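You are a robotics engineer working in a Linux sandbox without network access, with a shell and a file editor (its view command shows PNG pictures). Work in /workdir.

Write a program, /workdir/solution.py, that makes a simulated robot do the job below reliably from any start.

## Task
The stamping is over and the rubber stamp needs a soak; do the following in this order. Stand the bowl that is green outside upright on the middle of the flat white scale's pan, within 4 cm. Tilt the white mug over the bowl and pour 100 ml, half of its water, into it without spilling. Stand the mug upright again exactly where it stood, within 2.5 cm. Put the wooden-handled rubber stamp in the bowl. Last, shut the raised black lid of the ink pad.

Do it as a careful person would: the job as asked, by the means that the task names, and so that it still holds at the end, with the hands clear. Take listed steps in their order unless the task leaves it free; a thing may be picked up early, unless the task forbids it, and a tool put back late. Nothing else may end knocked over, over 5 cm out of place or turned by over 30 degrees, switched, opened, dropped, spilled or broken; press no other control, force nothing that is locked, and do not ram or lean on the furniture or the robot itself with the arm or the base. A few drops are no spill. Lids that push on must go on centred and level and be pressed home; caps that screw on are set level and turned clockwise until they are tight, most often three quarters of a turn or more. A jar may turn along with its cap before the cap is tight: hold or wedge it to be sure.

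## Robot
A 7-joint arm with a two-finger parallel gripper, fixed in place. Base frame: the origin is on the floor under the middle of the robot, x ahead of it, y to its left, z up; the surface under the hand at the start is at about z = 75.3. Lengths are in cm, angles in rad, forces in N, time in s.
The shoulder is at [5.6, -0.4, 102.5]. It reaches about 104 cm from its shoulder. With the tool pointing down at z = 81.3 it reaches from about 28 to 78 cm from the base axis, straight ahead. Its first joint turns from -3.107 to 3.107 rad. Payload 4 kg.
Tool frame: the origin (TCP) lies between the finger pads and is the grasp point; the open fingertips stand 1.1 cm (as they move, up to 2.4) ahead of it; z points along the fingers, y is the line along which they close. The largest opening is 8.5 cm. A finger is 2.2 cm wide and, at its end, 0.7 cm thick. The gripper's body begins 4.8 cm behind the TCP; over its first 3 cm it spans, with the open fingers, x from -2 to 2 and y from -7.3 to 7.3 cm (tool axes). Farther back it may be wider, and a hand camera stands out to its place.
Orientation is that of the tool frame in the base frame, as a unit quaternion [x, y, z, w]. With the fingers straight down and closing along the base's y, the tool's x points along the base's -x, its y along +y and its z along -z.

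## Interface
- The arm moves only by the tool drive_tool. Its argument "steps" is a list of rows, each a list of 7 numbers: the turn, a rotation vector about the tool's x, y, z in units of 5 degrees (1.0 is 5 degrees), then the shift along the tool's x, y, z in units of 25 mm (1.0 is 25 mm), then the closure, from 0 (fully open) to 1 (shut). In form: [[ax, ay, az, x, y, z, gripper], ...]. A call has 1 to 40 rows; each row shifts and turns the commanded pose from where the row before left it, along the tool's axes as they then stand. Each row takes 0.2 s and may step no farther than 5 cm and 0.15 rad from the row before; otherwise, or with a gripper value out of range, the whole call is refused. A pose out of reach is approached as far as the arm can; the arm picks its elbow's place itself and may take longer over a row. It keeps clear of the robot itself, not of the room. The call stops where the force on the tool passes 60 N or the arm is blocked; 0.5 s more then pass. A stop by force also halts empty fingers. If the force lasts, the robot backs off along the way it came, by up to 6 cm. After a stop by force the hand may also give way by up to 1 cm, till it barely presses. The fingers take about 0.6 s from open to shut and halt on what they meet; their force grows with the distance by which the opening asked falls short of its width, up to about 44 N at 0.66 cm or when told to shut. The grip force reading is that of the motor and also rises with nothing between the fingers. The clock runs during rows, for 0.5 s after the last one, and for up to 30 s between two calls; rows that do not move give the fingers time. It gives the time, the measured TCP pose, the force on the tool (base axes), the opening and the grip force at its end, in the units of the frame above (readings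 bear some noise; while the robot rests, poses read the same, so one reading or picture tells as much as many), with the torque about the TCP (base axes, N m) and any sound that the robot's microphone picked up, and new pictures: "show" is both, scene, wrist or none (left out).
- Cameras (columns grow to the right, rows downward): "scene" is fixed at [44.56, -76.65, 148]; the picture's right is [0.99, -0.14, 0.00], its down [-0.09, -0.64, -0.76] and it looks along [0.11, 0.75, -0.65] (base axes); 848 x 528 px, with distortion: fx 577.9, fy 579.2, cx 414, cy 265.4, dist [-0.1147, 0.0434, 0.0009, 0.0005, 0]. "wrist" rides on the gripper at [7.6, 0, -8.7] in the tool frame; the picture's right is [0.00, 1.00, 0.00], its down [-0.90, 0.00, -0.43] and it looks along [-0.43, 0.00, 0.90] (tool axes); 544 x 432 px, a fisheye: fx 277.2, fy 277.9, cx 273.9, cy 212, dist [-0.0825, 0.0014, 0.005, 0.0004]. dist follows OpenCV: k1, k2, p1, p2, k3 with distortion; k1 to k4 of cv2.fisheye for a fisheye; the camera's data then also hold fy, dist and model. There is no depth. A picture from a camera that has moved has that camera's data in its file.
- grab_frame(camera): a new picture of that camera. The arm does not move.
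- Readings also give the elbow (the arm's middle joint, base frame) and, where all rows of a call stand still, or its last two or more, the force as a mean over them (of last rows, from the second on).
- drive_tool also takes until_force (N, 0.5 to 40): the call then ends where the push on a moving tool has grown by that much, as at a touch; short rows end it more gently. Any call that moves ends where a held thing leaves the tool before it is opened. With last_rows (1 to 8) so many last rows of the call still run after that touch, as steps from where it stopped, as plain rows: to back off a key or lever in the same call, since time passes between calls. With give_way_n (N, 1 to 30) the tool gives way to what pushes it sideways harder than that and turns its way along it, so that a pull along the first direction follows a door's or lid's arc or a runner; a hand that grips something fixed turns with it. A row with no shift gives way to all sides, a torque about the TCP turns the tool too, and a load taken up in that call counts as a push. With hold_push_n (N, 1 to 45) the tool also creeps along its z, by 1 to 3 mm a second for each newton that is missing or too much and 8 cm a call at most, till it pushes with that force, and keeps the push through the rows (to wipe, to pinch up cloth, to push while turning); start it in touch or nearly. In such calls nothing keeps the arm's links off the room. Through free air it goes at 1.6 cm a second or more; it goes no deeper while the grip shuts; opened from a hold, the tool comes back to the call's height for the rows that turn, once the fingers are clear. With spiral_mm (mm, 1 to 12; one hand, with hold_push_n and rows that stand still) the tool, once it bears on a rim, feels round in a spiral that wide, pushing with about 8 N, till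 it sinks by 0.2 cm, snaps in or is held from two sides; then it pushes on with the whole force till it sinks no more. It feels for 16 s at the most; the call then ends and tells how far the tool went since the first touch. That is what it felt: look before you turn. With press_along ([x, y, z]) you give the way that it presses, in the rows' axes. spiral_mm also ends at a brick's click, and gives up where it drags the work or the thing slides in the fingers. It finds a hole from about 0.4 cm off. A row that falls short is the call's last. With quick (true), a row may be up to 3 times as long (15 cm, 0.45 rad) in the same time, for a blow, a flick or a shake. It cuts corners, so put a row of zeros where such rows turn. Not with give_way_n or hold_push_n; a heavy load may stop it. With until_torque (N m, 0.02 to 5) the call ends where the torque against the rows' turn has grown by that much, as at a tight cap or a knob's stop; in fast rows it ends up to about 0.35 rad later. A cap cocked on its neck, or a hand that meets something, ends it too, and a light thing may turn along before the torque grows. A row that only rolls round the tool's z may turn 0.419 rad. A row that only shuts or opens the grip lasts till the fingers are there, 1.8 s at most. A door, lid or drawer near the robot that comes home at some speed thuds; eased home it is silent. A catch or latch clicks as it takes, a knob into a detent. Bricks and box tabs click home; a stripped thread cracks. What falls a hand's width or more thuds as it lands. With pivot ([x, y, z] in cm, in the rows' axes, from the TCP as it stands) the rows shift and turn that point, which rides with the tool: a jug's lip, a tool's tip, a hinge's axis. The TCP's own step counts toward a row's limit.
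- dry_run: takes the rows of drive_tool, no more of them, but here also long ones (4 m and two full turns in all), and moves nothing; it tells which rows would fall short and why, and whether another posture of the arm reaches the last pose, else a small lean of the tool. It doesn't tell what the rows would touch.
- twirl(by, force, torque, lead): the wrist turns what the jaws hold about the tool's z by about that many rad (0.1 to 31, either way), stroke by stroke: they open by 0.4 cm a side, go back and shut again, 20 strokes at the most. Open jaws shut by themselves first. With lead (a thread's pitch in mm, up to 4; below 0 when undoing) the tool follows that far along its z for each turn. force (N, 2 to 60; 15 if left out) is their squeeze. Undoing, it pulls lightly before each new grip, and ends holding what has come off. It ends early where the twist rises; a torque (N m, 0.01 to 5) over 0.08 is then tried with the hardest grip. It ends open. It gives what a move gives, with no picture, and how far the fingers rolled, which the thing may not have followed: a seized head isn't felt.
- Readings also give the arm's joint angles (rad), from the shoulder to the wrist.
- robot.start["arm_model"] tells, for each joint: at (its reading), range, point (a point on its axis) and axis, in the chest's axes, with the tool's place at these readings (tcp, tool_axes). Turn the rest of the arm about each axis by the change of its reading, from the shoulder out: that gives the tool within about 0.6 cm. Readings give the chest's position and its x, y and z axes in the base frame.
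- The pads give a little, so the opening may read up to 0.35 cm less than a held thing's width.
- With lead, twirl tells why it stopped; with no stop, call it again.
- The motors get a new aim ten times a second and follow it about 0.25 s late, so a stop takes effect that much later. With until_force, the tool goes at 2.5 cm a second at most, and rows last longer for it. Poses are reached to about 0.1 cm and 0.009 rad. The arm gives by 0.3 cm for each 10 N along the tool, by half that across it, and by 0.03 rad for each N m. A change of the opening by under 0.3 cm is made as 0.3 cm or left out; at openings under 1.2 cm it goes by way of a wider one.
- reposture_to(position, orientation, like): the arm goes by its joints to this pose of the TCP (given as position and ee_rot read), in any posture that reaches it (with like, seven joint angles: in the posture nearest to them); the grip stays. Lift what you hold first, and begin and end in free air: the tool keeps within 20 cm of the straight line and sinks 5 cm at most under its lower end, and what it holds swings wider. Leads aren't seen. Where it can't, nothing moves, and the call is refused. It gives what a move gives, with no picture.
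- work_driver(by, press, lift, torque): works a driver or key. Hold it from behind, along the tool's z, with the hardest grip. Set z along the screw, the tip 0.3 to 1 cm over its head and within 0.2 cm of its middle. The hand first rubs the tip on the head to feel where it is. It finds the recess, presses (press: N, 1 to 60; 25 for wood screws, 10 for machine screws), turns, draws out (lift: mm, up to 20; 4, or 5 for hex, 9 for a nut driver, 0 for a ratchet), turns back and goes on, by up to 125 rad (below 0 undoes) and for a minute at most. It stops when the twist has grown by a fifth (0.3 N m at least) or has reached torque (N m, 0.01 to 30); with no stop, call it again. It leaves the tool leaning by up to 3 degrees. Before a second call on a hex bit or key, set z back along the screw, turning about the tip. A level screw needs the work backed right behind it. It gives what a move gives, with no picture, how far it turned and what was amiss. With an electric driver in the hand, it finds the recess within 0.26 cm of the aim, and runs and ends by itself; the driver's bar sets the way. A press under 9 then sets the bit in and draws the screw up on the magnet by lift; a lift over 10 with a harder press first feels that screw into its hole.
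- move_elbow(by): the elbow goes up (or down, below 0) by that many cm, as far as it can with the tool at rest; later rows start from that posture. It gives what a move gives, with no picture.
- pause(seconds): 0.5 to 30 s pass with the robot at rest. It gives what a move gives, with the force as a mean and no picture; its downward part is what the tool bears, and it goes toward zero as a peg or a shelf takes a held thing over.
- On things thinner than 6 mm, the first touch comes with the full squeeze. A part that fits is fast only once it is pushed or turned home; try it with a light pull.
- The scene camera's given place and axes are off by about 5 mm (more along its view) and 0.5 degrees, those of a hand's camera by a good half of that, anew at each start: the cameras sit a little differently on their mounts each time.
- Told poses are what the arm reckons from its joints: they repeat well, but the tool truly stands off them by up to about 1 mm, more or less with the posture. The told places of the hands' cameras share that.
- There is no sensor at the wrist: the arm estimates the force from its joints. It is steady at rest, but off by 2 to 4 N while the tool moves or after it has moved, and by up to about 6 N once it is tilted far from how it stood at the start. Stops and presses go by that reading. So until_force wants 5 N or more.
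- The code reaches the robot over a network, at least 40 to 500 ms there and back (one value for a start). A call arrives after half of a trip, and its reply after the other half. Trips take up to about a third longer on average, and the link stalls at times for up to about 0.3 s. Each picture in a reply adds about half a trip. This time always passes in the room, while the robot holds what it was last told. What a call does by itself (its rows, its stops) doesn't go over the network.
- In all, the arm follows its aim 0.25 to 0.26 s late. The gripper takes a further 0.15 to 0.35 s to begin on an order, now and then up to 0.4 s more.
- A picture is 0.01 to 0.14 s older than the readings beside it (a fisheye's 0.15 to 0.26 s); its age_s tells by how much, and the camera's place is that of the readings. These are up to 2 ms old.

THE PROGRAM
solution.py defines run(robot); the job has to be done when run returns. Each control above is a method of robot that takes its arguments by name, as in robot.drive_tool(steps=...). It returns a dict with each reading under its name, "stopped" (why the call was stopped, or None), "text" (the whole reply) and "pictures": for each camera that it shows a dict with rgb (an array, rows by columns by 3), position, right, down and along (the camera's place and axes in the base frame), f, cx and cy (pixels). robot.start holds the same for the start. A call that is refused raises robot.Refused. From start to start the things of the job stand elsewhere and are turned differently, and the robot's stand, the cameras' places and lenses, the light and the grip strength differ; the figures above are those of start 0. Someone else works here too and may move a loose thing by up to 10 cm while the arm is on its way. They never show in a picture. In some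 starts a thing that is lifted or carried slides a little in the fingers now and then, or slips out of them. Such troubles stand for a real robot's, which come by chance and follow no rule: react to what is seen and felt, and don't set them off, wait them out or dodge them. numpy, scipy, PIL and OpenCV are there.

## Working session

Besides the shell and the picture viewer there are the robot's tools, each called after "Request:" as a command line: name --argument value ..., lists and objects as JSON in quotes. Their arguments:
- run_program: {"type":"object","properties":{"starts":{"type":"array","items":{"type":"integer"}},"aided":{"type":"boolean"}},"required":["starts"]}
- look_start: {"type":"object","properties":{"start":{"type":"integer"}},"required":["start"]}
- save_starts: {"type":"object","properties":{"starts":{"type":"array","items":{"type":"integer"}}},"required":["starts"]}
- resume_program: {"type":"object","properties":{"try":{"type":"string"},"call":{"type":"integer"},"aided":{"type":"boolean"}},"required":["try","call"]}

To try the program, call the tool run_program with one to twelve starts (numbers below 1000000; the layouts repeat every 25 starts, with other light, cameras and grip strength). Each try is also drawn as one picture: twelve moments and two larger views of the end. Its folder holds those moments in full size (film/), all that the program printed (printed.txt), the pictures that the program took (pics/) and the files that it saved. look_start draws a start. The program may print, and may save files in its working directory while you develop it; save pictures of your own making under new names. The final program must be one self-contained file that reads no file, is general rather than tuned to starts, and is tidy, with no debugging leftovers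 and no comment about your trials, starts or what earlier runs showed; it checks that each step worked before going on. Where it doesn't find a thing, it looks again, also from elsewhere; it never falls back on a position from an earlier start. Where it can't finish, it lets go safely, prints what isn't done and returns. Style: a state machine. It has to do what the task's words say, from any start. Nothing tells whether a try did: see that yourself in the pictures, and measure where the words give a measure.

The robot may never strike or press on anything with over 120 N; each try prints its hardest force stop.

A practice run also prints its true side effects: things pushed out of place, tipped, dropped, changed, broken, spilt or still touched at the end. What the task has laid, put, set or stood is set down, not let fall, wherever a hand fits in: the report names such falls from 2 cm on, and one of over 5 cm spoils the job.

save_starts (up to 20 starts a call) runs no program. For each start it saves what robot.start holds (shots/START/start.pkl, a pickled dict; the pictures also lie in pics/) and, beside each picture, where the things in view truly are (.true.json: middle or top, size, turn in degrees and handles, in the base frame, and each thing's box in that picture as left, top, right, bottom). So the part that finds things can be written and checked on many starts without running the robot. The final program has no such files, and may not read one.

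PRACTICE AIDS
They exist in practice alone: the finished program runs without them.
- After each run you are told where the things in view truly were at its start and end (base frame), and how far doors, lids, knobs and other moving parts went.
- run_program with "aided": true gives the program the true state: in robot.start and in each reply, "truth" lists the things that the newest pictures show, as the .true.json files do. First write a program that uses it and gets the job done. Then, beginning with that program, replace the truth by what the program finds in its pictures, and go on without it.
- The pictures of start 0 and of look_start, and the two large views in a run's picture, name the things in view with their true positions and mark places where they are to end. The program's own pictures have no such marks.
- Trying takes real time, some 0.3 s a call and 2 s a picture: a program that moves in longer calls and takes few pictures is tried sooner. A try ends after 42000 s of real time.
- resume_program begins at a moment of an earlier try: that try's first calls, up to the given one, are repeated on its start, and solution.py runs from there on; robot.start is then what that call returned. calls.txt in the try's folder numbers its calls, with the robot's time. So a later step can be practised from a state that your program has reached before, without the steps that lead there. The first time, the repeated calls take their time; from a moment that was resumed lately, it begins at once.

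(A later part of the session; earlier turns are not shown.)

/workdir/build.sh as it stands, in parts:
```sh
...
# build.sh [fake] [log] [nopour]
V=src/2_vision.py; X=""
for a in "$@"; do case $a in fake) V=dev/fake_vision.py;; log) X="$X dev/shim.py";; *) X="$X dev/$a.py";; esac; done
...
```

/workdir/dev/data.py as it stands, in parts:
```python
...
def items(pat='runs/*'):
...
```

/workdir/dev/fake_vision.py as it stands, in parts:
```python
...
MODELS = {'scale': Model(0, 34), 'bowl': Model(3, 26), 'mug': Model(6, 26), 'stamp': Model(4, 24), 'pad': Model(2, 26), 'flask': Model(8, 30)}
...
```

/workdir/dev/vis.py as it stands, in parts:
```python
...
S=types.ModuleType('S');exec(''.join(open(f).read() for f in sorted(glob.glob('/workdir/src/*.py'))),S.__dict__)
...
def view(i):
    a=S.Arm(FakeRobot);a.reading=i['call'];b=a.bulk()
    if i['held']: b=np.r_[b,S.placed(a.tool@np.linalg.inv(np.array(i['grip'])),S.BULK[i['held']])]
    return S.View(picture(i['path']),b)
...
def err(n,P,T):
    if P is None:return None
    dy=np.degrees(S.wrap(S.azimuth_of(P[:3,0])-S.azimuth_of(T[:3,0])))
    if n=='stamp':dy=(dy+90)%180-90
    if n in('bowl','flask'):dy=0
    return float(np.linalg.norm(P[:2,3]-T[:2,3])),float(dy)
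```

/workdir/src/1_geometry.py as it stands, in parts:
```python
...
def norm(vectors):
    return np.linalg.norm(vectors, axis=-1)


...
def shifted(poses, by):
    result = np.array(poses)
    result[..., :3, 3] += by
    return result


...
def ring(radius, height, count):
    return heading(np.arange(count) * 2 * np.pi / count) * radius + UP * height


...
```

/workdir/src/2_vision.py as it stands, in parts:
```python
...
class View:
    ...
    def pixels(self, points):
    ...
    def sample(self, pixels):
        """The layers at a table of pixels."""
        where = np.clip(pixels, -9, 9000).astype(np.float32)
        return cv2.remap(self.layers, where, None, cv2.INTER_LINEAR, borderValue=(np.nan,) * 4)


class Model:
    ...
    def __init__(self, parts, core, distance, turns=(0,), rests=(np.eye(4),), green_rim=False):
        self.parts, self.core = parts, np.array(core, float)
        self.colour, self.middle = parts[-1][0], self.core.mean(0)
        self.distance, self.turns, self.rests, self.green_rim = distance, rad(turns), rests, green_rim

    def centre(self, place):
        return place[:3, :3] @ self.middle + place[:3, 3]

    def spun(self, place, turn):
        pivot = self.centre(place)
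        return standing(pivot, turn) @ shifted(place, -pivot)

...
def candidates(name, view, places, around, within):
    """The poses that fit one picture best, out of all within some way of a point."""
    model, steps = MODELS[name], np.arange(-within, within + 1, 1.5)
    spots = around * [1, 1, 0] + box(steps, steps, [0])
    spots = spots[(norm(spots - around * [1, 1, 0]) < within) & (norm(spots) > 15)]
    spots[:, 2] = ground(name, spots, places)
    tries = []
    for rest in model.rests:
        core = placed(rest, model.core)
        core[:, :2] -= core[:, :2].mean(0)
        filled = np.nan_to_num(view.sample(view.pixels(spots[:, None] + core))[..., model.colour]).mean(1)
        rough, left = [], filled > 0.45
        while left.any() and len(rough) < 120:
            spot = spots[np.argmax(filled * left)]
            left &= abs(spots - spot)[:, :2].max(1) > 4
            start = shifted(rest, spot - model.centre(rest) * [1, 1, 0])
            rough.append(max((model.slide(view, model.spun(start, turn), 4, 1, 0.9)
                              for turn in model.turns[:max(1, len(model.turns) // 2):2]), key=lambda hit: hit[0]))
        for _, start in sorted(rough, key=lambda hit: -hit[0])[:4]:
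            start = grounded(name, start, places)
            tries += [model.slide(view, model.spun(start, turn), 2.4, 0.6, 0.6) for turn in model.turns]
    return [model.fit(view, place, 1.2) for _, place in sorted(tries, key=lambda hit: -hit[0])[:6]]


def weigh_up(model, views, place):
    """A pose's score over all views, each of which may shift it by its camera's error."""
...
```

```bash
cd /workdir && cat src/4_job.py
```

```text
# ---------------------------------------------------------------- the job

AMOUNT, SHORTFALL = 100.0, 6.0
FIRST_TILT, ML_PER_RAD = rad(58), 6.0 / rad(1)
OPENINGS = {'bowl': 4.3, 'mug': 2.9, 'stamp': 6.2}
HELD_WIDTHS = {'bowl': (0.3, 2.2), 'mug': (0.3, 1.6), 'stamp': (1.0, 3.6)}
TURNS = rad(np.arange(0, 360, 15))


def way_out(tool):
    """The upward direction in the plane of the finger pads."""
    return unit(UP - tool[:3, 1] * tool[2, 1])


def crowding(gaps):
    return (np.maximum(2.5 - gaps, 0) / 0.8) ** 2 + UNREACHABLE * (gaps < -0.3)


class Job:
    """The states of the job, each of which returns the next, and the skills they share."""

    def __init__(self, robot):
        self.robot, self.arm = robot, Arm(robot)
        self.places = {}
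        self.clutter = np.zeros((0, 4))
        self.held = self.grip = self.mug_home = self.tare = self.tilt = None
        self.poured = 0.0
        self.done = set()

    # -- moving

    def load(self):
        """Balls round the held thing, in the tool frame."""
        return placed(np.linalg.inv(self.grip), BULK[self.held]) if self.held else np.zeros((0, 4))

    def bulk(self):
        return np.r_[hand_bulk(max(self.arm.opening, self.arm.width)), self.load()]

    def obstacles(self, *but):
        return np.concatenate([self.clutter] + [placed(place, BULK[name]) for name, place in self.places.items()
                                                if name in BULK and name not in (self.held, *but)])

    def check_load(self):
        if self.held and self.arm.width < HELD_WIDTHS[self.held][0]:
            name, self.held = self.held, None
            self.places[name] = standing(np.r_[(self.arm.tool @ np.linalg.inv(self.grip))[:2, 3], TABLE])
            raise Trouble(f'the {name} has slipped out of the fingers')

    def move(self, goal, **options):
        if self.held:
            options = {'speed': 10.0, 'rate': 0.4, **options}
        arrived = self.arm.move(goal, **options)
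        self.check_load()
        if not arrived:
            raise Trouble('the arm was stopped on its way')

    def travel(self, goal):
        """Go to the goal by the lowest way that keeps clear of everything."""
        start, bulk, obstacles = self.arm.tool, self.bulk(), self.obstacles()
        for level in min(start[2, 3], goal[2, 3]) + np.arange(40):
            a, b = (shifted(end, UP * max(level - end[2, 3], 0)) for end in (start, goal))
            way = self.arm.swing(a, b, np.linspace(0, 1, 24))
            if clearance(way, bulk, obstacles).min() > 2.0 and headroom(way, bulk).min() > CLUTTER_TOP + 1.5:
                break
        for corner in (a, b, goal):
            if norm(corner[:3, 3] - self.arm.tool[:3, 3]) > 0.3 or norm(turn_between(corner, self.arm.tool)) > 0.02:
                self.move(corner, round_base=True)

    def choose(self, ways, costs):
        """The index of the cheapest of some ways, each a list of poses, that the arm can go."""
        costs = costs + self.arm.strain(ways).max(-1)
        for index in np.argsort(costs)[:15]:
            if costs[index] < UNREACHABLE and self.arm.reaches(ways[index]):
                return index
        raise Trouble('no way is within reach')

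    # -- looking

    def see(self, *cameras):
        blockers = np.r_[self.arm.bulk(), placed(self.arm.tool, self.load())]
        return [View(self.robot.grab_frame(camera=camera)['pictures'][camera], blockers) for camera in cameras]

    def look_at(self, target, distance, azimuth=None, dip=rad(75)):
        """Bring the hand's camera to a point, as nearly from the wanted side as the arm can."""
        azimuth = self.arm.bearing(target) if azimuth is None else azimuth
        changes = rad([(a, d) for a in range(-45, 46, 15) for d in range(-20, 41, 10)])
        tools = np.array([camera_over(target, distance, azimuth + a, dip + d) for a, d in changes])
        costs = (changes ** 2).sum(1) * 10 + crowding(clearance(tools, self.bulk(), self.obstacles()) - 1.5)
        self.arm.opening = WIDEST
        self.travel(tools[self.choose(tools[:, None], costs)])

    def update(self, views):
        """Follow what has been moved and take up what has not been seen yet."""
        for name in MODELS:
            if name != self.held:
                place = find(name, views, self.places.get(name))
                if place is not None:
                    self.places[name] = place

    def search(self, name):
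        """Look over the table from one place after another till the thing shows."""
        known = [place[:3, 3] for place in self.places.values()] or [self.arm.tool[:3, 3]]
        middle = self.arm.bearing(np.mean(known, 0))
        for side, radius in ((0, 65), (0, 40), (-35, 70), (-35, 42), (35, 70), (35, 42), (70, 55), (-70, 55)):
            spot = self.arm.shoulder + heading(middle + rad(side)) * radius
            self.look_at(np.r_[spot[:2], TABLE], 42, dip=rad(80))
            self.update(self.see('wrist', 'scene'))
            if name in self.places:
                return
        raise Trouble(f'the {name} is not to be seen')

    def inspect(self, name):
        """Find where a thing stands now, from close by."""
        for side in (0, 0, 30, -30):
            if name not in self.places:
                self.search(name)
            before = self.places[name]
            target = before[:3, 3] + UP * MODELS[name].middle
            self.look_at(target, MODELS[name].distance, self.arm.bearing(target) + rad(side))
            views = self.see('wrist', 'scene')
            del self.places[name]
            place = find(name, views[:1], before)
            self.update(views)
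            if place is not None:
                self.places[name] = place
                if apart(place, before) < 4:
                    return place
        raise Trouble(f'the {name} cannot be made out')

    def has_moved(self, name):
        """Look once more, from where the hand is, at a thing that it is about to reach."""
        before = self.places[name]
        place = find(name, self.see('wrist', 'scene'), before)
        if place is None or apart(place, before) < 1.0:
            return False
        self.places[name] = place
        return True

    # -- handling

    def pick(self, name, grasps, onward):
        """Take a thing by the grasp that best suits its surroundings and the ways it may go on."""
        bulk, obstacles = hand_bulk(OPENINGS[name]), self.obstacles(name)
        ways, costs = [], []
        for grasp, cost in grasps:
            tool = self.places[name] @ grasp
            way = np.array([shifted(tool, way_out(tool) * 5), tool, shifted(tool, UP * 7)])
            later = onward(grasp)
            turns = 3 - np.einsum('nij,ij->n', later[:, 0, :3, :3], tool[:3, :3])
            ways.append([*way, *later[np.argmin(self.arm.strain(later).max(-1) + turns)]])
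            costs.append(cost + crowding(clearance(way[:2], bulk, obstacles).min()))
        best = self.choose(np.array(ways), np.array(costs))
        over, tool = ways[best][:2]
        self.arm.opening = OPENINGS[name]
        self.travel(shifted(over, UP * 2))
        self.move(over)
        if self.has_moved(name):
            raise Trouble(f'the {name} has been moved')
        met = self.arm.feel(tool, 8, step=0.5)
        if met or self.has_moved(name):
            self.move(over)
            raise Trouble(f'the {name} is not where the fingers went')
        self.arm.grip(0.0)
        least, most = HELD_WIDTHS[name]
        if not least < self.arm.width < most:
            self.arm.grip(OPENINGS[name])
            self.move(over)
            raise Trouble(f'the fingers have missed the {name}')
        self.held, self.grip = name, grasps[best][0]

    def put(self, targets, overshoot=1.5, support=None):
        """Set the held thing down at the handiest of some poses. False where its support has moved."""
        name, tools = self.held, targets @ self.grip
        gaps = clearance(tools, hand_bulk(OPENINGS[name]), self.obstacles(support))
        turns = 3 - np.einsum('nij,ij->n', tools[:, :3, :3], self.arm.tool[:3, :3])
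        best = self.choose(np.stack([shifted(tools, UP * 6), tools], 1), crowding(gaps) + turns)
        tool = tools[best]
        self.travel(shifted(tool, UP * 6))
        if support and self.has_moved(support):
            return False
        self.move(shifted(tool, UP * 2))
        for _ in range(3):
            met = self.arm.feel(shifted(tool, -UP * overshoot), 6)
            if not met or self.arm.tool[2, 3] < tool[2, 3] + 0.6:
                break
        self.held, self.places[name] = None, targets[best]
        self.arm.grip(OPENINGS[name] - 0.5)
        self.move(shifted(self.arm.tool, way_out(tool) * 6), speed=6.0)
        return True

    def recover(self):
        """After a trouble: put back what is held and get the hand clear."""
        if self.held:
            thing = self.arm.tool @ np.linalg.inv(self.grip)
            upright = standing(np.zeros(3), azimuth_of(thing[:3, 0])) @ self.grip
            self.move(pose(upright[:3, :3], self.arm.tool[:3, 3] + UP * 2))
            self.put(self.places[self.held][None])
        self.move(shifted(self.arm.tool, UP * max(TABLE + 18 - self.arm.tool[2, 3], 0)))

    # -- states

    def survey(self):
        self.update([View(picture, self.arm.bulk()) for picture in self.robot.start['pictures'].values()])
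        self.move(shifted(self.arm.tool, UP * max(TABLE + 38 - self.arm.tool[2, 3], 0)))
        known = [place[:3, 3] for place in self.places.values()] or [self.arm.tool[:3, 3]]
        azimuth = self.arm.bearing(np.mean(known, 0))
        spot = self.arm.shoulder + heading(azimuth) * 60
        self.arm.reposture(camera_over(np.r_[spot[:2], TABLE], 50, azimuth, rad(82)))
        views = self.see('wrist', 'scene')
        self.update(views)
        self.clutter = find_clutter(views, self.places)
        for name in ('scale', 'bowl', 'mug', 'stamp', 'pad'):
            if name not in self.places:
                self.search(name)
        return self.check_bowl

    def check_bowl(self):
        self.done.discard('bowl')
        scale, bowl = self.inspect('scale'), self.inspect('bowl')
        if apart(bowl, scale) > 2.0:
            return self.pick_bowl
        self.done.add('bowl')
        return self.check_mug

    def on_pan(self):
        return np.array([standing(self.places['scale'][:3, 3], turn) for turn in TURNS])

    def pick_bowl(self):
        targets = self.on_pan()
        self.pick('bowl', bowl_grasps(), lambda grasp: shifted(targets @ grasp, UP * 6)[:, None])
        return self.place_bowl

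    def place_bowl(self):
        return self.check_bowl if self.put(self.on_pan(), support='scale') else self.place_bowl

    def check_mug(self):
        self.done.discard('mug')
        mug = self.inspect('mug')
        if 'water' not in self.done or apart(mug, self.mug_home) > 1.3:
            return self.pick_mug
        self.done.add('mug')
        return self.check_stamp

    def pours(self, grip):
        """For each way that the lip may point, some poses of a pour."""
        return np.array([[pouring(self.places['bowl'], turn, rad(tilt), grip) for tilt in (0, 35, 70)]
                         for turn in TURNS])

    def pick_mug(self):
        if 'water' in self.done:
            self.pick('mug', mug_grasps(), lambda grasp: (self.mug_home @ grasp)[None, None])
            return self.return_mug
        self.pick('mug', mug_grasps(), self.pours)
        if self.mug_home is None:
            self.mug_home = self.places['mug']
        return self.weigh

    def choose_pour(self):
        ways = self.pours(self.grip)
        gaps = clearance(ways, hand_bulk(0.8), self.obstacles()).min(-1)
        turns = 3 - np.einsum('nij,ij->n', ways[:, 0, :3, :3], self.arm.tool[:3, :3])
        return TURNS[self.choose(ways, crowding(gaps) + turns)]

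    def read_scale(self):
        """Hold the mug where the hand's camera sees past it to the display, and read that."""
        over_bowl = shifted(pouring(self.places['bowl'], self.choose_pour(), 0.0, self.grip), UP * 1.5)
        steps = [(x, y, turn) for x in range(-14, 15, 2) for y in range(-14, 15, 2) for turn in (-25, 0, 25)]
        tools = np.array([pose(turned(UP * rad(turn)) @ over_bowl[:3, :3], over_bowl[:3, 3] + [x, y, 0])
                          for x, y, turn in steps])
        costs = norm(np.array(steps) / [8, 8, 40]) ** 2 + crowding(clearance(tools, self.bulk(), self.obstacles()))
        corners = placed(self.places['scale'], DISPLAY + [[x, y, 0] for x in (-2.5, 0, 2.5) for y in (-1, 1)])
        for index, tool in enumerate(tools):
            eye = placed(tool, CAMERA_AT[None])[0]
            blockers = np.r_[placed(tool, self.bulk()), placed(self.places['bowl'], BULK['bowl'])]
            off_axis = np.arccos(unit(corners - eye) @ tool[:3, :3] @ CAMERA_AXIS).max()
            costs[index] += (off_axis / 0.5) ** 4 + 8 * max(1.2 - sight_gap(eye, corners, blockers).min(), 0)
        for _ in range(3):
            best = self.choose(tools[:, None], costs)
            self.travel(tools[best])
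            self.arm.wait(1.5)
            views = self.see('wrist', 'scene')
            self.update(views)
            grams = read_display(views[0], self.places['scale'])
            if grams is not None:
                return grams
            costs += 5 * (norm(tools[:, :3, 3] - tools[best, :3, 3]) < 4)
        raise Trouble('the display cannot be read')

    def weigh(self):
        grams = self.read_scale()
        if self.tilt is None:
            self.tare = grams
        self.poured = grams - self.tare
        if self.poured < AMOUNT - SHORTFALL:
            return self.pour
        self.done.add('water')
        return self.return_mug

    def pour(self):
        """Tilt the mug as far as the missing water needs, slowly where it runs, and right it."""
        if self.tilt is None:
            brink, tilt = rad(38), FIRST_TILT
        else:
            brink, tilt = self.tilt - rad(6), self.tilt + min((AMOUNT - self.poured) / ML_PER_RAD, rad(9))
        if tilt > rad(90):
            raise Trouble('the mug gives no more water')
        azimuth = self.choose_pour()
        self.travel(shifted(pouring(self.places['bowl'], azimuth, 0.0, self.grip), UP * 1.5))
        if self.has_moved('bowl'):
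            return self.pour
        self.move(pouring(self.places['bowl'], azimuth, 0.0, self.grip))
        self.tilt = tilt
        angles = np.r_[brink * eased(0, brink, 1, rad(20)), np.arange(brink, tilt, rad(0.6)), [tilt] * 5,
                       tilt * (1 - eased(0, tilt, 1, rad(30))), [0.0] * 5]
        poured = self.arm.follow([pouring(self.places['bowl'], azimuth, angle, self.grip) for angle in angles])
        self.check_load()
        if not poured:
            raise Trouble('the pour was stopped')
        return self.weigh

    def return_mug(self):
        self.put(self.mug_home[None])
        return self.check_mug

    def check_stamp(self):
        self.done.discard('stamp')
        if apart(self.inspect('stamp'), self.places['bowl']) > 4.0:
            return self.pick_stamp
        self.done.add('stamp')
        return self.check_lid

    def in_bowl(self):
        return np.array([standing(self.places['bowl'][:3, 3] + UP * 1.2, turn) for turn in TURNS])

    def pick_stamp(self):
        targets = self.in_bowl()
        self.pick('stamp', stamp_grasps(), lambda grasp: shifted(targets @ grasp, UP * 6)[:, None])
        return self.place_stamp

    def place_stamp(self):
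        return self.check_stamp if self.put(self.in_bowl(), 0.6, 'bowl') else self.place_stamp

    def check_lid(self):
        pad = self.places['pad']
        self.look_at(pad[:3, 3], 24, dip=rad(85))
        if lid_is_shut(self.see('wrist')[0], pad):
            self.done.add('lid')
            return self.review
        self.inspect('pad')
        return self.shut_lid

    def shut_lid(self):
        """Fold the lid down with the shut fingertips and press it home."""
        pad = self.places['pad']
        choices = [(turn, pitch) for turn in TURNS for pitch in rad([60, 70, 80, 89])]
        ways = np.array([[behind_lid(pad, aim(turn, pitch), rad(angle)) for angle in (122, 60, 0)]
                         for turn, pitch in choices])
        gaps = np.minimum(clearance(ways, hand_bulk(0.0), self.obstacles('pad')).min(-1),
                          clearance(ways[:, 0], hand_bulk(0.0), placed(pad, BULK['pad'])) + 1.5)
        axes = aim(*choices[self.choose(ways, crowding(gaps) + (ways[:, 0, 2, 2] + 1) * 10)])
        behind = behind_lid(pad, axes, rad(122))
        self.arm.opening = 0.0
        self.travel(shifted(behind, UP * 5))
        if self.has_moved('pad'):
            raise Trouble('the pad has been moved')
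        if self.arm.feel(behind, 6, step=0.5):
            raise Trouble('the fingertips met something behind the lid')
        self.arm.follow([behind_lid(pad, axes, rad(angle)) for angle in np.linspace(122, 8, 30)], until_force=30)
        self.arm.feel(shifted(behind_lid(pad, axes, 0.0), -UP * 1.5), 10)
        self.move(shifted(self.arm.tool, UP * 10))
        return self.check_lid

    def review(self):
        """With the hand clear, see that everything is still in its place."""
        self.look_at((self.places['bowl'][:3, 3] + self.places['mug'][:3, 3]) / 2, 40)
        self.update(self.see('wrist', 'scene'))
        if apart(self.places['bowl'], self.places['scale']) > 3.0:
            return self.check_bowl
        if apart(self.places['mug'], self.mug_home) > 2.0:
            return self.check_mug
        return None


STEPS = {'bowl': 'stand the bowl on the scale', 'water': 'pour 100 ml into the bowl',
         'mug': 'stand the mug back', 'stamp': 'put the stamp in the bowl', 'lid': 'shut the ink pad'}
MOST_TROUBLES, MOST_STATES = 12, 80


def run(robot):
    job = Job(robot)
    state = checkpoint = job.survey
    troubles = 0
    for _ in range(MOST_STATES):
        if state is None or troubles >= MOST_TROUBLES:
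            break
        if state.__name__.startswith('check_'):
            checkpoint = state
        try:
            state = state()
        except (Trouble, robot.Refused) as trouble:
            print(f'{state.__name__}: {trouble}')
            troubles += 1
            state = checkpoint
            try:
                job.recover()
            except (Trouble, robot.Refused) as further:
                print(f'recover: {further}')
    if job.held:
        job.recover()
    undone = [text for step, text in STEPS.items() if step not in job.done]
    print('Not done: ' + '; '.join(undone) if undone else f'Done; the scale showed {job.poured:.0f} ml.')
```

```bash
cd /workdir && cat dev/data.py dev/vis.py dev/shim.py dev/fake_vision.py dev/mock.py dev/nopour.py dev/an.py; cat tmp/ev1.py; cat tmp/digits.py; ls runs; cat tmp/mont.py
```

```text
"""All saved pictures with the true poses, as a list of dicts."""
import sys,glob,json,pickle,numpy as np,cv2,os
sys.path.insert(0,'/workdir/dev')
from an import *
def yawR(a): c,s=np.cos(a),np.sin(a);return np.array([[c,-s,0],[s,c,0],[0,0,1]])
def true_pose(name,T):
    t=T.get(KEY[name])
    if name=='scale' and t is None and 'table scale' in T:
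        t=T['table scale'];R=yawR(np.radians(t['yaw']));P=np.eye(4);P[:3,:3]=R;P[:3,3]=np.array(t['centre'])+R@[0,1.8,0.9];return P
    if name=='pad' and t is None and 'ink pad lid' in T:
        t=T['ink pad lid'];R=yawR(np.arctan2(-t['axis'][1],-t['axis'][0]));P=np.eye(4);P[:3,:3]=R;P[:3,3]=np.array(t['pivot'])-R@[0,3.7,1.2];return P
    if t is None:return None
    P=np.eye(4);P[:3,:3]=yawR(np.radians(t.get('yaw',0)))
    P[:3,3]=t['top'] if name=='scale' else np.r_[t['centre'][:2],t['foot_top_z'][0]]
    if name=='mug':P[:3,3]-=1.9*P[:3,0]
    return P
def picture(path):
    d=json.load(open(path+'.json'));d={k:(np.array(v) if isinstance(v,list) else v) for k,v in d.items()}
    d['rgb']=cv2.imread(path+'.png')[...,::-1].copy();return d
def items(pat='runs/*'):
    out=[]
    for r in sorted(glob.glob('/workdir/'+pat)):
        if not os.path.exists(r+'/calls.jsonl'):continue
        C=calls(r);fs=[f[:-4] for f in sorted(glob.glob(r+'/pics/*.png'))];T={};k=0
        for c in C:
            if not c['pics']:continue
            T.update(c['truth'] or {})
            for cam in sorted(c['pics']):
                assert fs[k].endswith(cam),(fs[k],cam)
                out.append(dict(path=fs[k],cam=cam,run=r.split('/')[-1],n=c['n'],state=c['state'],held=c['held'],grip=c['grip'],call=c,seen=set(c['truth'] or {}),T=dict(T),
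                                poses={n:true_pose(n,T) for n in KEY}));k+=1
    return out
def shots():
    out=[]
    for d in sorted(glob.glob('/workdir/shots/*')):
        s=pickle.load(open(d+'/start.pkl','rb'));T={}
        for cam in('scene','wrist'): T.update({t['name']:t for t in json.load(open(f'{d}/pics/000_{cam}.true.json'))['things']})
        out.append(dict(path=d+'/pics/000_scene',cam='scene',run='shot'+d.split('/')[-1],n=0,state=None,held=None,grip=None,call=s,seen=set(T),T=T,poses={n:true_pose(n,T) for n in KEY}))
    return out
import sys;sys.path[:0]=['/workdir/dev','/workdir/tmp']
from data import *;from mont import mont
import types,time,warnings
S=types.ModuleType('S');exec(''.join(open(f).read() for f in sorted(glob.glob('/workdir/src/*.py'))),S.__dict__)
class FakeRobot:
    start=pickle.load(open('/workdir/shots/0/start.pkl','rb'))
def view(i):
    a=S.Arm(FakeRobot);a.reading=i['call'];b=a.bulk()
    if i['held']: b=np.r_[b,S.placed(a.tool@np.linalg.inv(np.array(i['grip'])),S.BULK[i['held']])]
    return S.View(picture(i['path']),b)
def draw(v,poses,gain=1.3):
    im=np.clip(v.rgb[...,::-1]*gain,0,255);im[np.isnan(v.layers[...,0])]+=[0,0,50];im=np.clip(im,0,255).astype(np.uint8).copy()
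    for n,P in poses:
        if P is None:continue
        for u in v.pixels(S.MODELS[n].outline(P,v.eye)[0]):
            if abs(u).max()<3000:cv2.circle(im,tuple(np.round(u*8).astype(int).tolist()),8,(0,255,255),-1,cv2.LINE_AA,3)
    return im
def err(n,P,T):
    if P is None:return None
    dy=np.degrees(S.wrap(S.azimuth_of(P[:3,0])-S.azimuth_of(T[:3,0])))
    if n=='stamp':dy=(dy+90)%180-90
    if n in('bowl','flask'):dy=0
    return float(np.linalg.norm(P[:2,3]-T[:2,3])),float(dy)


# ---- DEV: logging wrapper
import json, time, traceback
DEV = {'truth': {}, 'n': 0}
def log(*a):
    with open('log.txt', 'a') as f: print(*a, file=f)
def brief(T): return None if T is None else [round(float(x), 2) for x in (*T[:3, 3], np.degrees(azimuth_of(T[:3, 0])), np.degrees(np.arccos(np.clip(T[2, 2], -1, 1))))]
class Spy:
    def __init__(s, robot):
        s.robot = robot; s.Refused = robot.Refused; s.start = robot.start; s.note('start', {}, robot.start)
    def note(s, name, kw, r):
        T = {t['name']: t for t in r.get('truth', [])}
        pics = list(r.get('pictures') or {})
        if pics: DEV['truth'].update(T)
        job = DEV.get('job')
        rec = dict(n=DEV['n'], call=name, state=DEV.get('state'), pics=pics, truth=T if pics else None, held=job and job.held,
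                   grip=job.grip.tolist() if job and job.held else None, opt={k: v for k, v in kw.items() if k != 'steps'}, rows=len(kw.get('steps', [])),
                   places={k: v.tolist() for k, v in job.places.items()} if job and pics else None,
                   **{k: r.get(k) for k in ('time', 'position', 'ee_rot', 'grip_width', 'ft_force', 'stopped', 'joint angles', 'elbow', 'would fall short')})
        rec['text'] = r.get('text') if r.get('stopped') or 'sound' in str(r.get('text')) or name == 'dry_run' else None
        with open('calls.jsonl', 'a') as f: f.write(json.dumps(rec, default=lambda x: np.asarray(x).tolist()) + '\n')
    def __getattr__(s, name):
        def call(**kw):
            r = getattr(s.robot, name)(**kw); DEV['n'] += 1; s.note(name, kw, r); return r
        return call
def spy_on(name):
    f = getattr(Job, name)
    def g(self):
        DEV['job'] = self; DEV['state'] = name; t = time.process_time()
        log('STATE', name, 'call', DEV['n'], 't', self.arm.reading['time'], 'q', np.round(self.arm.reading['joint angles'], 2).tolist())
        try: return f(self)
        except Exception as e:
            log('  EXC', repr(e)); raise
        finally: log('  cpu %.1f' % (time.process_time() - t), {k: brief(v) for k, v in self.places.items() if k in name}, 'poured', self.poured if name == 'weigh' else '', 'tilt', np.degrees(self.tilt or 0) if name == 'weigh' else '')
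    g.__name__ = name; setattr(Job, name, g)
for _n in [n for n in vars(Job) if n.split('_')[0] in ('survey', 'check', 'pick', 'place', 'weigh', 'pour', 'return', 'shut', 'review', 'recover', 'read') and n not in ('check_load', 'pick', 'read_scale')]: spy_on(_n)
real_run = run
def run(robot):
    real_run(Spy(robot))

# ---- DEV: truth-based stand-in for the vision part
import collections
Model = collections.namedtuple('Model', 'middle distance')
MODELS = {'scale': Model(0, 34), 'bowl': Model(3, 26), 'mug': Model(6, 26), 'stamp': Model(4, 24), 'pad': Model(2, 26), 'flask': Model(8, 30)}
class View:
    def __init__(s, picture, blockers): s.picture = picture
def true_pose(name, T):
    key = {'scale': 'table scale pan', 'bowl': 'weighing bowl', 'mug': 'mug', 'stamp': 'rubber stamp', 'pad': 'ink pad', 'flask': 'vacuum flask'}[name]
    t = T.get(key)
    if t is None: return None
    yaw = rad(t.get('yaw', 0))
    if name == 'scale': return standing(np.array(t['top']), yaw)
    p = np.r_[t['centre'][:2], t['foot_top_z'][0]]
    if name == 'mug': p = p - 1.9 * heading(yaw)
    return standing(p, yaw)
def find(name, views, near=None): return true_pose(name, DEV['truth'])
def find_clutter(views, places): return np.zeros((0, 4))
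def read_display(view, scale): return 223 + 100 * (DEV['job'].tilt is not None)
def lid_is_shut(view, pad): return DEV['truth']['ink pad lid']['now'] < 5
"""Kinematics-free mock robot, to catch plain bugs before a real try."""
import sys,pickle,json,numpy as np,os
sys.path.insert(0,'/workdir');os.chdir('/workdir/tmp')
import solution as S
from scipy.spatial.transform import Rotation as Rot
class R:
    class Refused(Exception):pass
    def __init__(s,i):
        s.start=pickle.load(open(f'/workdir/shots/{i}/start.pkl','rb'));s.T={}
        for c in('scene','wrist'):
            d=json.load(open(f'/workdir/shots/{i}/pics/000_{c}.true.json'))
            for t in d['things']: s.T[t['name']]=t
        s.start['truth']=list(s.T.values());s.P=S.pose(Rot.from_quat(s.start['ee_rot']).as_matrix(),s.start['position']);s.w=8.5;s.t=0
    def rep(s,**k):
        j=S.DEV.get('job')
        if j and S.DEV['state']=='place_bowl': s.T['weighing bowl'].update(centre=s.T['table scale pan']['top'],foot_top_z=[76.8,81.8])
        if j and S.DEV['state']=='place_stamp': s.T['rubber stamp'].update(centre=s.T['table scale pan']['top'],foot_top_z=[78,81.8])
        if j and S.DEV['state']=='shut_lid': s.T['ink pad lid']['now']=0
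        return dict(s.start,position=s.P[:3,3].tolist(),ee_rot=Rot.from_matrix(s.P[:3,:3]).as_quat().tolist(),grip_width=s.w,time=s.t,truth=list(s.T.values()),**k)
    def drive_tool(s,steps,**k):
        assert len(steps)<=40
        for r in steps:
            r=np.array(r);assert np.linalg.norm(r[:3])*np.radians(5)<=.15 and np.linalg.norm(r[3:6])<=2,r
            s.P=s.P@S.pose(S.turned(r[:3]*np.radians(5)),r[3:6]*2.5);s.t+=.2;s.w=max(1.1,8.53*(1-r[6]))
        s.t+=.5
        return s.rep(pictures={})
    def dry_run(s,steps): assert len(steps)<=40;return {'would fall short':None}
    def pause(s,seconds): return s.rep(pictures={})
    def grab_frame(s,camera): return s.rep()
    def reposture_to(s,position,orientation,like): s.P=S.pose(Rot.from_quat(orientation).as_matrix(),position);return s.rep(pictures={})
for i in sys.argv[1:]:
    for f in('log.txt','calls.jsonl'):
        if os.path.exists(f):os.remove(f)
    S.DEV.clear();S.DEV.update(truth={},n=0)
    r=R(int(i));S.run(r);print(i,r.t,S.DEV['n'])
FIRST_TILT = rad(39)
_read = read_display
def read_display(view, scale):
    g = _read(view, scale); log('  display', g)
    return None if g is None else g + (100 if DEV['job'].tilt is not None and g < 260 else 0)
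import json,sys,glob,numpy as np
from scipy.spatial.transform import Rotation as Rot
def calls(run):
    C=[json.loads(l) for l in open(run+'/calls.jsonl')]
    for a,b in zip(C,C[1:]):
        for k in('position','ee_rot','grip_width','time','elbow','joint angles'):
            if b[k] is None:b[k]=a[k]
    return C
def tool(c):
    T=np.eye(4);T[:3,:3]=Rot.from_quat(c['ee_rot']).as_matrix();T[:3,3]=c['position'];return T
KEY={'scale':'table scale pan','bowl':'weighing bowl','mug':'mug','stamp':'rubber stamp','pad':'ink pad','flask':'vacuum flask'}
def slides(pat):
  for r in sorted(glob.glob(pat)):
    out=[]
    for c in calls(r):
        if c['held'] and c['pics']==['wrist'] and KEY[c['held']] in (c['truth'] or {}):
            t=c['truth'][KEY[c['held']]];P=tool(c)@np.linalg.inv(np.array(c['grip']))
            off={'bowl':[0,0,2.5],'mug':[1.9,0,4.75],'stamp':[0,0,3.9]}[c['held']]
            d=np.array(t['centre'])-(P[:3,:3]@off+P[:3,3]);dy=(t['yaw']-np.degrees(np.arctan2(P[1,0],P[0,0]))+180)%360-180
            out.append('%s %.1f,%.1f,%.1f y%d t%d'%(c['held'][0],*(tool(c)[:3,:3].T@d),dy,t['tilt']))
    print(r[-3:],' | '.join(out))
import sys;sys.path.insert(0,'dev')
from vis import *
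from multiprocessing import Pool
cv2.setNumThreads(1)
I=items()
groups=[[i] for i in shots()]+[[i for i in I if i['run']==r and i['state']=='survey'][:2] for r in sorted({i['run'] for i in I})]
def one(g):
    V=[view(i) for i in g];places={};out=[];S.GOOD_MATCH=0.05
    for n,m in S.MODELS.items():
        t=time.time();F=[p for v in V for p in S.candidates(n,v,places,np.zeros(3),110)];sc=[S.weigh_up(m,V,p) for p in F];T=g[-1]['poses'][n]
        if T is None: out.append('%s ?%.2f'%(n,max(sc,default=0)));continue
        E=[err(n,p,T) for p in F];right=[(s,e) for s,e in zip(sc,E) if e[0]<2.8 and abs(e[1])<35]
        flip=max([s for s,e in zip(sc,E) if e[0]<5 and abs(e[1])>=35],default=0);wrong=max([s for s,e in zip(sc,E) if e[0]>=5 or e[0]>2.8 and abs(e[1])<35],default=0)
        b=max(right,default=(0,(0,0)));out.append('%s%s %02d/%02d/%02d'%('!' if b[0]<max(flip,wrong,.3) else ' ',n[:2],b[0]*100,flip*100,wrong*100)+(' e%.1f'%b[1][0] if len(g)>1 else ''))
        places[n]=T;out[-1]+=' %.0fs'%(time.time()-t) if time.time()-t>2 else ''
    return g[0]['run'][-3:]+' '+' |'.join(out)
with Pool(2) as p: print('\n'.join(p.map(one,groups)))
import sys;sys.path.insert(0,'dev');sys.path.insert(0,'tmp')
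from data import *;from cam import *;from mont import *
A=[83,-24.7,76.8];B=[78,-29.7,76.8]
S=[('004_start0',9,'396',A),('004_start0',10,'253',A),('004_start0',11,'223',A),('004_start0',12,'223',A),('004_start0',34,'311',A),('004_start0',36,'311',A),('004_start0',41,'642',A),('004_start0',42,'355',A),('004_start0',43,'356',A),
('005_start0',11,'195',A),('005_start0',12,'307',A),('005_start0',14,'223',A),('005_start0',15,'328',A),('006_start0',37,'301',A),('006_start0',45,'701',A),('008_start20',17,'223',B),('008_start45',17,'223',B)]
if __name__=='__main__':
  ims=[]
  for r,n,t,pan in S:
    c=load(f'runs/{r}/pics/{n:03d}_wrist');w=c.warp(np.array(pan)+[0,-10.4,0],[1,0,0],[0,1,0],7,3.2,44);ims.append(grid(w,7,3.2,44,200/np.median(w[...,1])*.8))
  mont(ims,'tmp/a.png',5,1,[s[2] for s in S])
003_start0
004_start0
005_start0
006_start0
008_start120
008_start20
008_start45
008_start95
009_start200
009_start201
009_start203
009_start205
009_start206
009_start207
009_start208
009_start212
009_start213
009_start218
009_start220
009_start222
import sys,cv2,numpy as np
def mont(files,out,cols=2,scale=1.0,labels=None):
    ims=[]
    for i,f in enumerate(files):
        im=cv2.imread(f) if isinstance(f,str) else f
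        im=cv2.resize(im,None,fx=scale,fy=scale,interpolation=cv2.INTER_AREA if scale<1 else cv2.INTER_CUBIC)
        lab=labels[i] if labels else (f if isinstance(f,str) else str(i))
        cv2.putText(im,str(lab),(4,14),0,0.5,(0,255,255),1)
        ims.append(im)
    H=max(i.shape[0] for i in ims);W=max(i.shape[1] for i in ims)
    rows=(len(ims)+cols-1)//cols
    o=np.zeros((rows*H,cols*W,3),np.uint8)
    for k,i in enumerate(ims):
        o[k//cols*H:k//cols*H+i.shape[0],k%cols*W:k%cols*W+i.shape[1]]=i
    cv2.imwrite(out,o)
if __name__=='__main__':
    mont(sys.argv[4:],sys.argv[1],int(sys.argv[2]),float(sys.argv[3]))
```

View /workdir/start0/pics/000_scene.png

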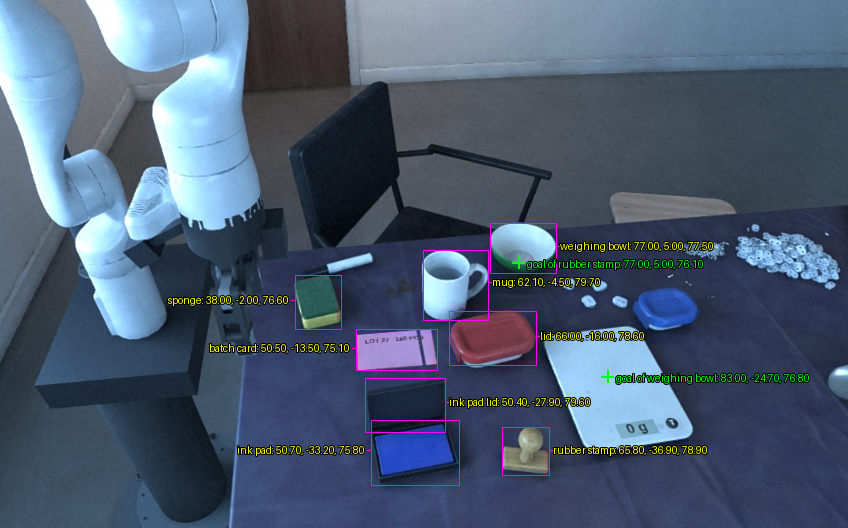

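```bash
cd /workdir && python3 - <<'E'
import re
p='src/2_vision.py';s=open(p).read()
old=s[s.index("        filled = np.nan_to_num(view.sample(view.pixels(spots[:, None] + core))"):s.index("            left &= abs(spots")]
new='''        filled, beside = (np.nan_to_num(view.sample(view.pixels(spots[:, None] + points))[..., model.colour]).mean(1)
                          for points in (core, ring(model.span, core[:, 2].mean(), 16)))
        rough, left = [], (filled > 0.45) & (beside < 0.8)
        while left.any() and len(rough) < 60:
            spot = spots[np.argmax(filled * (1.2 - beside) * left)]
'''
s=s.replace(old,new)
s=s.replace("""        self.colour, self.middle = parts[-1][0], self.core.mean(0)
""","""        self.colour, self.middle = parts[-1][0], self.core.mean(0)
        self.span = 2 + norm(parts[-1][1] - self.middle).max()
""")
open(p,'w').write(s)
E
export OMP_NUM_THREADS=1; time python3 tmp/ev1.py 2>&1 | tail -50
```

```text
ot0  sc 61/59/00 2s | bo 64/00/39 | mu 71/69/00 | st 68/00/00 | pa 60/00/00 |!fl 00/00/10
ot1 !sc 56/56/00 | bo 79/00/30 | mu 66/00/00 | st 41/00/00 |!pa 00/00/09 |flask ?0.52
t10 !sc 59/59/00 | bo 77/00/24 | mu 68/53/00 |!st 34/34/00 | pa 31/00/14 | fl 51/00/00
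t11  sc 72/68/00 | bo 67/00/35 | mu 65/64/00 | st 70/00/00 | pa 55/00/00 |flask ?0.45
t12 !sc 54/54/00 | bo 78/00/34 | mu 68/61/00 | st 40/00/00 |!pa 00/00/16 | fl 56/00/00
120  sc 65/58/00 | bo 63/00/30 |!mu 00/47/00 | st 43/00/00 |!pa 19/13/10 | fl 51/00/29
t13  sc 66/64/00 2s | bo 78/00/40 | mu 76/00/00 | st 69/00/00 | pa 33/00/00 |flask ?0.53
t14  sc 64/63/00 | bo 77/00/26 | mu 56/52/00 | st 45/00/00 | pa 34/00/00 | fl 52/00/00
145 !sc 57/00/57 | bo 75/00/29 | mu 64/00/00 | st 40/00/00 | pa 32/00/00 |flask ?0.49
t15  sc 66/64/00 | bo 84/00/31 | mu 61/55/00 | st 49/00/00 | pa 34/18/00 |flask ?0.51
t16  sc 66/65/00 | bo 66/00/36 |!mu 70/71/00 | st 71/00/00 | pa 54/00/00 |flask ?0.37
t17 !sc 48/48/00 | bo 76/00/29 | mu 66/58/00 |!st 00/38/00 |!pa 00/00/00 |flask ?0.49
170  sc 70/68/00 | bo 69/00/36 | mu 71/70/00 | st 67/00/00 | pa 46/00/00 |flask ?0.42
t18  sc 48/48/00 | bo 76/00/31 | mu 64/61/00 | st 53/00/00 |!pa 00/00/07 |flask ?0.54
t19  sc 72/65/00 2s | bo 77/00/37 |!mu 00/68/00 | st 49/00/00 2s | pa 40/22/00 |flask ?0.58
195  sc 60/59/00 | bo 65/00/42 |!mu 69/70/00 | st 73/00/00 | pa 53/40/00 |flask ?0.08
ot2  sc 73/67/00 | bo 82/00/31 | mu 44/42/00 | st 42/00/00 |!pa 00/00/14 |flask ?0.48
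t20  sc 71/67/00 | bo 85/00/22 |!mu 00/62/00 | st 53/00/00 | pa 32/23/00 |flask ?0.55
t21  sc 65/00/64 |!bo 00/00/65 | mu 67/62/00 | st 60/00/00 | pa 34/30/00 |flask ?0.05
t22  sc 62/60/00 | bo 85/00/30 | mu 61/55/00 |!st 00/34/00 |!pa 00/00/00 | fl 49/00/32
t23  sc 71/67/00 | bo 82/00/27 | mu 54/47/41 | st 54/00/00 | pa 35/00/00 | fl 49/00/27
t24  sc 71/64/00 | bo 84/00/28 |!mu 69/70/00 | st 54/00/00 | pa 54/00/00 |flask ?0.54
t25  sc 67/64/00 | bo 72/00/30 | mu 79/75/00 | st 68/00/00 | pa 44/40/00 |flask ?0.06
ot3 !sc 59/59/00 | bo 81/00/30 | mu 67/53/00 | st 46/00/00 | pa 31/00/00 |flask ?0.49
ot4  sc 69/67/00 | bo 70/00/30 |!mu 63/63/00 | st 55/00/00 | pa 46/29/00 |flask ?0.00
t45  sc 67/63/00 | bo 68/00/31 | mu 71/61/00 | st 63/00/00 2s | pa 59/42/00 | fl 40/00/00
ot5  sc 67/63/00 | bo 80/00/24 |!mu 54/54/00 | st 50/00/00 |!pa 22/14/00 | fl 51/00/00
ot6  sc 74/64/00 | bo 77/00/27 | mu 74/61/00 | st 55/00/00 | pa 58/47/00 |flask ?0.42
ot7  sc 72/69/00 | bo 69/00/41 | mu 70/69/00 | st 49/45/00 | pa 53/00/00 |flask ?0.47
t70  sc 72/00/69 | bo 72/00/28 |!mu 00/65/00 | st 58/00/00 |!pa 26/13/00 |flask ?0.57
ot8  sc 46/46/00 | bo 66/00/35 | mu 63/62/00 | st 45/00/00 |!pa 00/00/13 |flask ?0.65
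ot9 !sc 50/50/00 | bo 76/00/37 | mu 68/58/00 | st 48/00/00 |!pa 00/00/17 |flask ?0.55
t95  sc 65/64/00 | bo 81/00/30 | mu 59/51/00 | st 41/00/00 | pa 36/00/00 |flask ?0.47
200  sc 66/65/00 e0.4 3s | bo 82/00/28 e0.6 | mu 69/56/00 e0.9 | st 57/00/00 e0.6 | pa 41/29/15 e0.7 | fl 50/00/22 e0.6
201 !sc 58/58/00 e0.6 3s | bo 74/00/34 e0.5 | mu 69/60/00 e0.1 | st 46/37/00 e0.5 | pa 35/24/14 e0.4 | fl 53/00/00 e0.3
203  sc 64/63/00 e0.7 3s | bo 80/00/31 e0.5 | mu 59/57/00 e1.0 2s | st 48/00/00 e0.8 | pa 41/32/00 e0.7 | fl 50/00/26 e1.2
205  sc 69/67/00 e1.1 3s | bo 76/00/37 e0.8 | mu 70/63/00 e0.6 2s | st 61/33/00 e0.9 | pa 45/34/00 e0.5 |flask ?0.18
206  sc 68/66/00 e1.0 3s | bo 79/00/31 e1.2 | mu 68/52/00 e0.3 2s | st 64/00/00 e1.3 3s | pa 53/00/00 e1.1 |flask ?0.48
207  sc 71/68/00 e0.7 3s | bo 75/00/36 e0.8 | mu 64/58/00 e0.6 | st 56/44/00 e0.7 | pa 45/33/00 e0.8 | fl 54/00/31 e0.5
208 !sc 61/61/00 e0.4 3s | bo 81/00/31 e0.5 | mu 69/57/00 e0.2 | st 53/00/00 e0.2 | pa 30/00/00 e0.5 |flask ?0.53
212  sc 65/65/00 e0.5 3s | bo 75/00/44 e0.5 | mu 60/50/00 e0.4 2s | st 60/00/00 e0.3 | pa 41/28/00 e0.3 |flask ?0.45
213  sc 68/65/00 e0.7 4s | bo 78/00/41 e0.8 | mu 73/64/00 e0.7 | st 66/00/27 e0.4 3s | pa 45/40/00 e0.6 |flask ?0.21
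218  sc 58/57/00 e1.0 4s | bo 71/00/27 e1.1 | mu 64/55/00 e0.3 2s | st 38/35/00 e0.4 3s | pa 51/38/00 e0.6 |flask ?0.58
220  sc 71/68/00 e0.5 2s | bo 81/00/29 e0.5 | mu 57/49/00 e0.3 | st 41/39/00 e0.3 |!pa 27/18/10 e0.2 |flask ?0.51
222  sc 69/66/00 e1.1 3s | bo 79/00/34 e1.4 | mu 70/60/00 e1.2 | st 59/00/00 e0.9 2s | pa 54/40/00 e1.4 | fl 49/00/00 e0.1
real	2m28.993s
user	4m32.855s
sys	0m1.457s
```

```bash
cd /workdir && cat > tmp/ev2.py <<'E'
import sys;sys.path.insert(0,'dev')
from vis import *
from multiprocessing import Pool
cv2.setNumThreads(1)
I=[i for i in items(sys.argv[2] if len(sys.argv)>2 else 'runs/*') if i['cam']=='wrist' and i['state'].startswith('check')]
def target(i,v):
    best=None
    for n,m in S.MODELS.items():
        T=i['poses'][n]
        if T is None:continue
        d=np.linalg.norm(v.pixels(m.centre(T))-v.centre)
        if n=='scale' and np.linalg.norm(T[:3,3]-v.eye)<31:d+=100
        if n=='stamp' and i['state']!='check_stamp':d+=100
        if n=='bowl' and i['state']=='check_stamp':d+=100
        if n=='bowl' and np.linalg.norm(T[:3,3]-v.eye)>32:d+=100
        if best is None or d<best[0]:best=d,n
    return best[1]
def one(k):
    i=I[k];v=view(i);n=target(i,v);m=S.MODELS[n];T=i['poses'][n]
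    if sys.argv[1]!='all' and n not in sys.argv[1]:return
    if n=='pad' and i['T']['ink pad lid']['now']<50:return
    rs=np.random.RandomState(k);places={a:b for a,b in i['poses'].items() if b is not None}
    P=S.shifted(m.spun(T,rs.rand()*6.3),np.r_[rs.randn(2)*1.5,0]);places[n]=P
    t=time.time();F=S.candidates(n,v,places,P[:3,3],14);sc=[S.weigh_up(m,[v],p) for p in F];E=[err(n,p,T) for p in F]
    if not F:return n,'%s %d none'%(i['run'][-3:],i['n'])
    b=int(np.argmax(sc));other=max([s for s,e in zip(sc,E) if abs(e[1]-E[b][1])>30 or abs(e[0]-E[b][0])>2],default=0)
    return n,'%s%s.%d %02d/%02d e%.1f y%d%s'%('!' if E[b][0]>.6 or abs(E[b][1])>8 else '',i['run'][-3:],i['n'],sc[b]*100,other*100,*E[b],' L' if F[b][2,2]<.7 else '')
with Pool(2) as p: R=[r for r in p.map(one,range(len(I))) if r]
for n in S.MODELS: print(n,' | '.join(r[1] for r in R if r[0]==n))
E
export OMP_NUM_THREADS=1; time python3 tmp/ev2.py all
```

```text
Traceback (most recent call last):
  File "/workdir/tmp/ev2.py", line 5, in <module>
    I=[i for i in items(sys.argv[2] if len(sys.argv)>2 else 'runs/*') if i['cam']=='wrist' and i['state'].startswith('check')]
                                                                                               ^^^^^^^^^^^^^^^^^^^^^
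AttributeError: 'NoneType' object has no attribute 'startswith'

real	0m0.785s
user	0m0.681s
sys	0m0.067s
```

```bash
cd /workdir && sed -i "s/and i\['state'\].startswith/and str(i['state']).startswith/" tmp/ev2.py; export OMP_NUM_THREADS=1; time python3 tmp/ev2.py all
```

```text
scale 200.7 67/66 e0.5 y0 | 200.35 62/61 e0.5 y0 | !201.7 65/64 e4.1 y-180 | 201.33 63/61 e0.4 y0 | 203.7 69/68 e0.4 y0 | 203.33 63/62 e0.4 y0 | 205.7 71/68 e0.4 y0 | 205.33 69/66 e0.3 y0 | !206.7 64/64 e3.6 y-180 | 206.33 59/57 e0.1 y0 | 207.7 67/66 e0.5 y0 | 207.35 59/58 e0.5 y0 | 208.11 68/67 e0.1 y0 | 208.37 63/61 e0.2 y0 | 212.15 68/67 e0.4 y0 | 212.41 67/65 e0.4 y0 | !213.15 69/67 e0.6 y0 | 213.41 67/65 e0.6 y0 | 218.11 68/67 e0.3 y0 | 218.37 63/62 e0.3 y0 | 220.7 69/67 e0.4 y0 | 220.33 64/62 e0.4 y0 | 222.7 69/68 e0.2 y0 | 222.33 62/60 e0.2 y0
bowl 200.11 83/00 e0.5 y0 | !200.39 70/00 e0.6 y0 | 201.11 80/00 e0.4 y0 | 201.37 66/00 e0.4 y0 | 203.11 82/00 e0.4 y0 | 203.37 69/27 e0.5 y0 | 205.11 83/00 e0.5 y0 | 205.37 65/27 e0.5 y0 | 206.11 57/00 e0.3 y0 | 206.37 50/00 e0.3 y0 | !207.11 86/00 e0.7 y0 | !207.39 68/29 e0.6 y0 | 208.15 85/00 e0.1 y0 | 208.41 69/00 e0.1 y0 | 212.19 82/00 e0.4 y0 | 212.45 65/00 e0.3 y0 | !213.19 83/00 e0.7 y0 | 213.45 65/00 e0.6 y0 | 218.15 81/00 e0.1 y0 | 218.41 68/00 e0.3 y0 | 220.11 85/00 e0.3 y0 | 220.37 67/00 e0.3 y0 | 222.11 78/00 e0.1 y0 | 222.37 64/31 e0.2 y0
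mug 200.43 74/58 e0.6 y0 | 200.84 76/00 e0.5 y0 | 201.41 62/49 e0.3 y1 | 201.82 64/49 e0.3 y2 | 203.41 65/56 e0.3 y-1 | 203.82 64/53 e0.3 y-1 | 205.41 72/58 e0.5 y0 | 205.82 72/00 e0.5 y0 | 206.41 61/50 e0.4 y1 | 206.82 61/54 e0.4 y2 | 207.43 75/60 e0.6 y0 | 207.84 75/60 e0.5 y0 | 208.45 72/59 e0.2 y0 | 208.86 71/58 e0.2 y0 | 212.49 73/57 e0.3 y0 | 212.90 73/57 e0.3 y0 | !213.49 73/00 e0.7 y0 | !213.66 67/56 e0.7 y0 | !213.107 63/55 e0.8 y0 | 218.45 61/54 e0.2 y-1 | 218.86 67/54 e0.1 y0 | 220.41 74/60 e0.4 y0 | 220.82 74/59 e0.4 y0 | 222.41 65/51 e0.4 y-1 | 222.82 61/49 e0.4 y-2
stamp 200.88 71/00 e0.5 y0 | 200.111 66/00 e0.5 y-2 | 201.86 71/00 e0.4 y-1 | 201.109 63/00 e0.4 y-4 | 203.86 72/00 e0.3 y-1 | 203.109 65/00 e0.3 y-1 | 205.86 65/00 e0.3 y-4 | 205.109 60/00 e0.4 y1 | 206.86 74/00 e0.2 y-1 | 206.109 65/00 e0.3 y-1 | 207.88 71/00 e0.5 y0 | 207.111 62/00 e0.5 y-4 | 208.90 72/00 e0.0 y0 | 208.113 64/00 e0.1 y4 | 212.94 70/00 e0.4 y0 | 212.117 61/00 e0.3 y2 | 213.111 70/00 e0.5 y-2 | !213.134 61/00 e0.6 y-1 | 218.90 70/00 e0.4 y1 | 218.113 57/00 e0.1 y0 | 220.87 71/00 e0.4 y-1 | 220.110 62/00 e0.5 y-3 | 222.86 75/00 e0.2 y-3 | 222.109 66/00 e0.2 y-3
pad 200.115 59/49 e0.4 y0 | 200.118 57/50 e0.6 y0 | 201.113 63/52 e0.2 y0 | 201.116 58/51 e0.1 y0 | 203.113 58/48 e0.6 y0 | 203.116 57/50 e0.4 y0 | !205.113 60/52 e0.6 y0 | !205.116 63/49 e0.7 y0 | 206.113 61/51 e0.3 y0 | 206.116 59/51 e0.2 y0 | 207.115 58/47 e0.3 y0 | 207.118 57/48 e0.4 y0 | 208.117 57/46 e0.2 y0 | 208.120 58/50 e0.1 y0 | 212.121 60/52 e0.4 y0 | 212.124 61/50 e0.4 y0 | !213.138 57/49 e0.7 y0 | !213.141 58/48 e0.7 y0 | 218.117 62/50 e0.3 y0 | 218.120 59/51 e0.5 y0 | 220.114 62/50 e0.4 y0 | 220.117 56/50 e0.2 y0 | 222.113 62/51 e0.2 y0 | 222.116 60/48 e0.2 y0
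flask 
real	0m29.845s
user	0m56.093s
sys	0m1.365s
```

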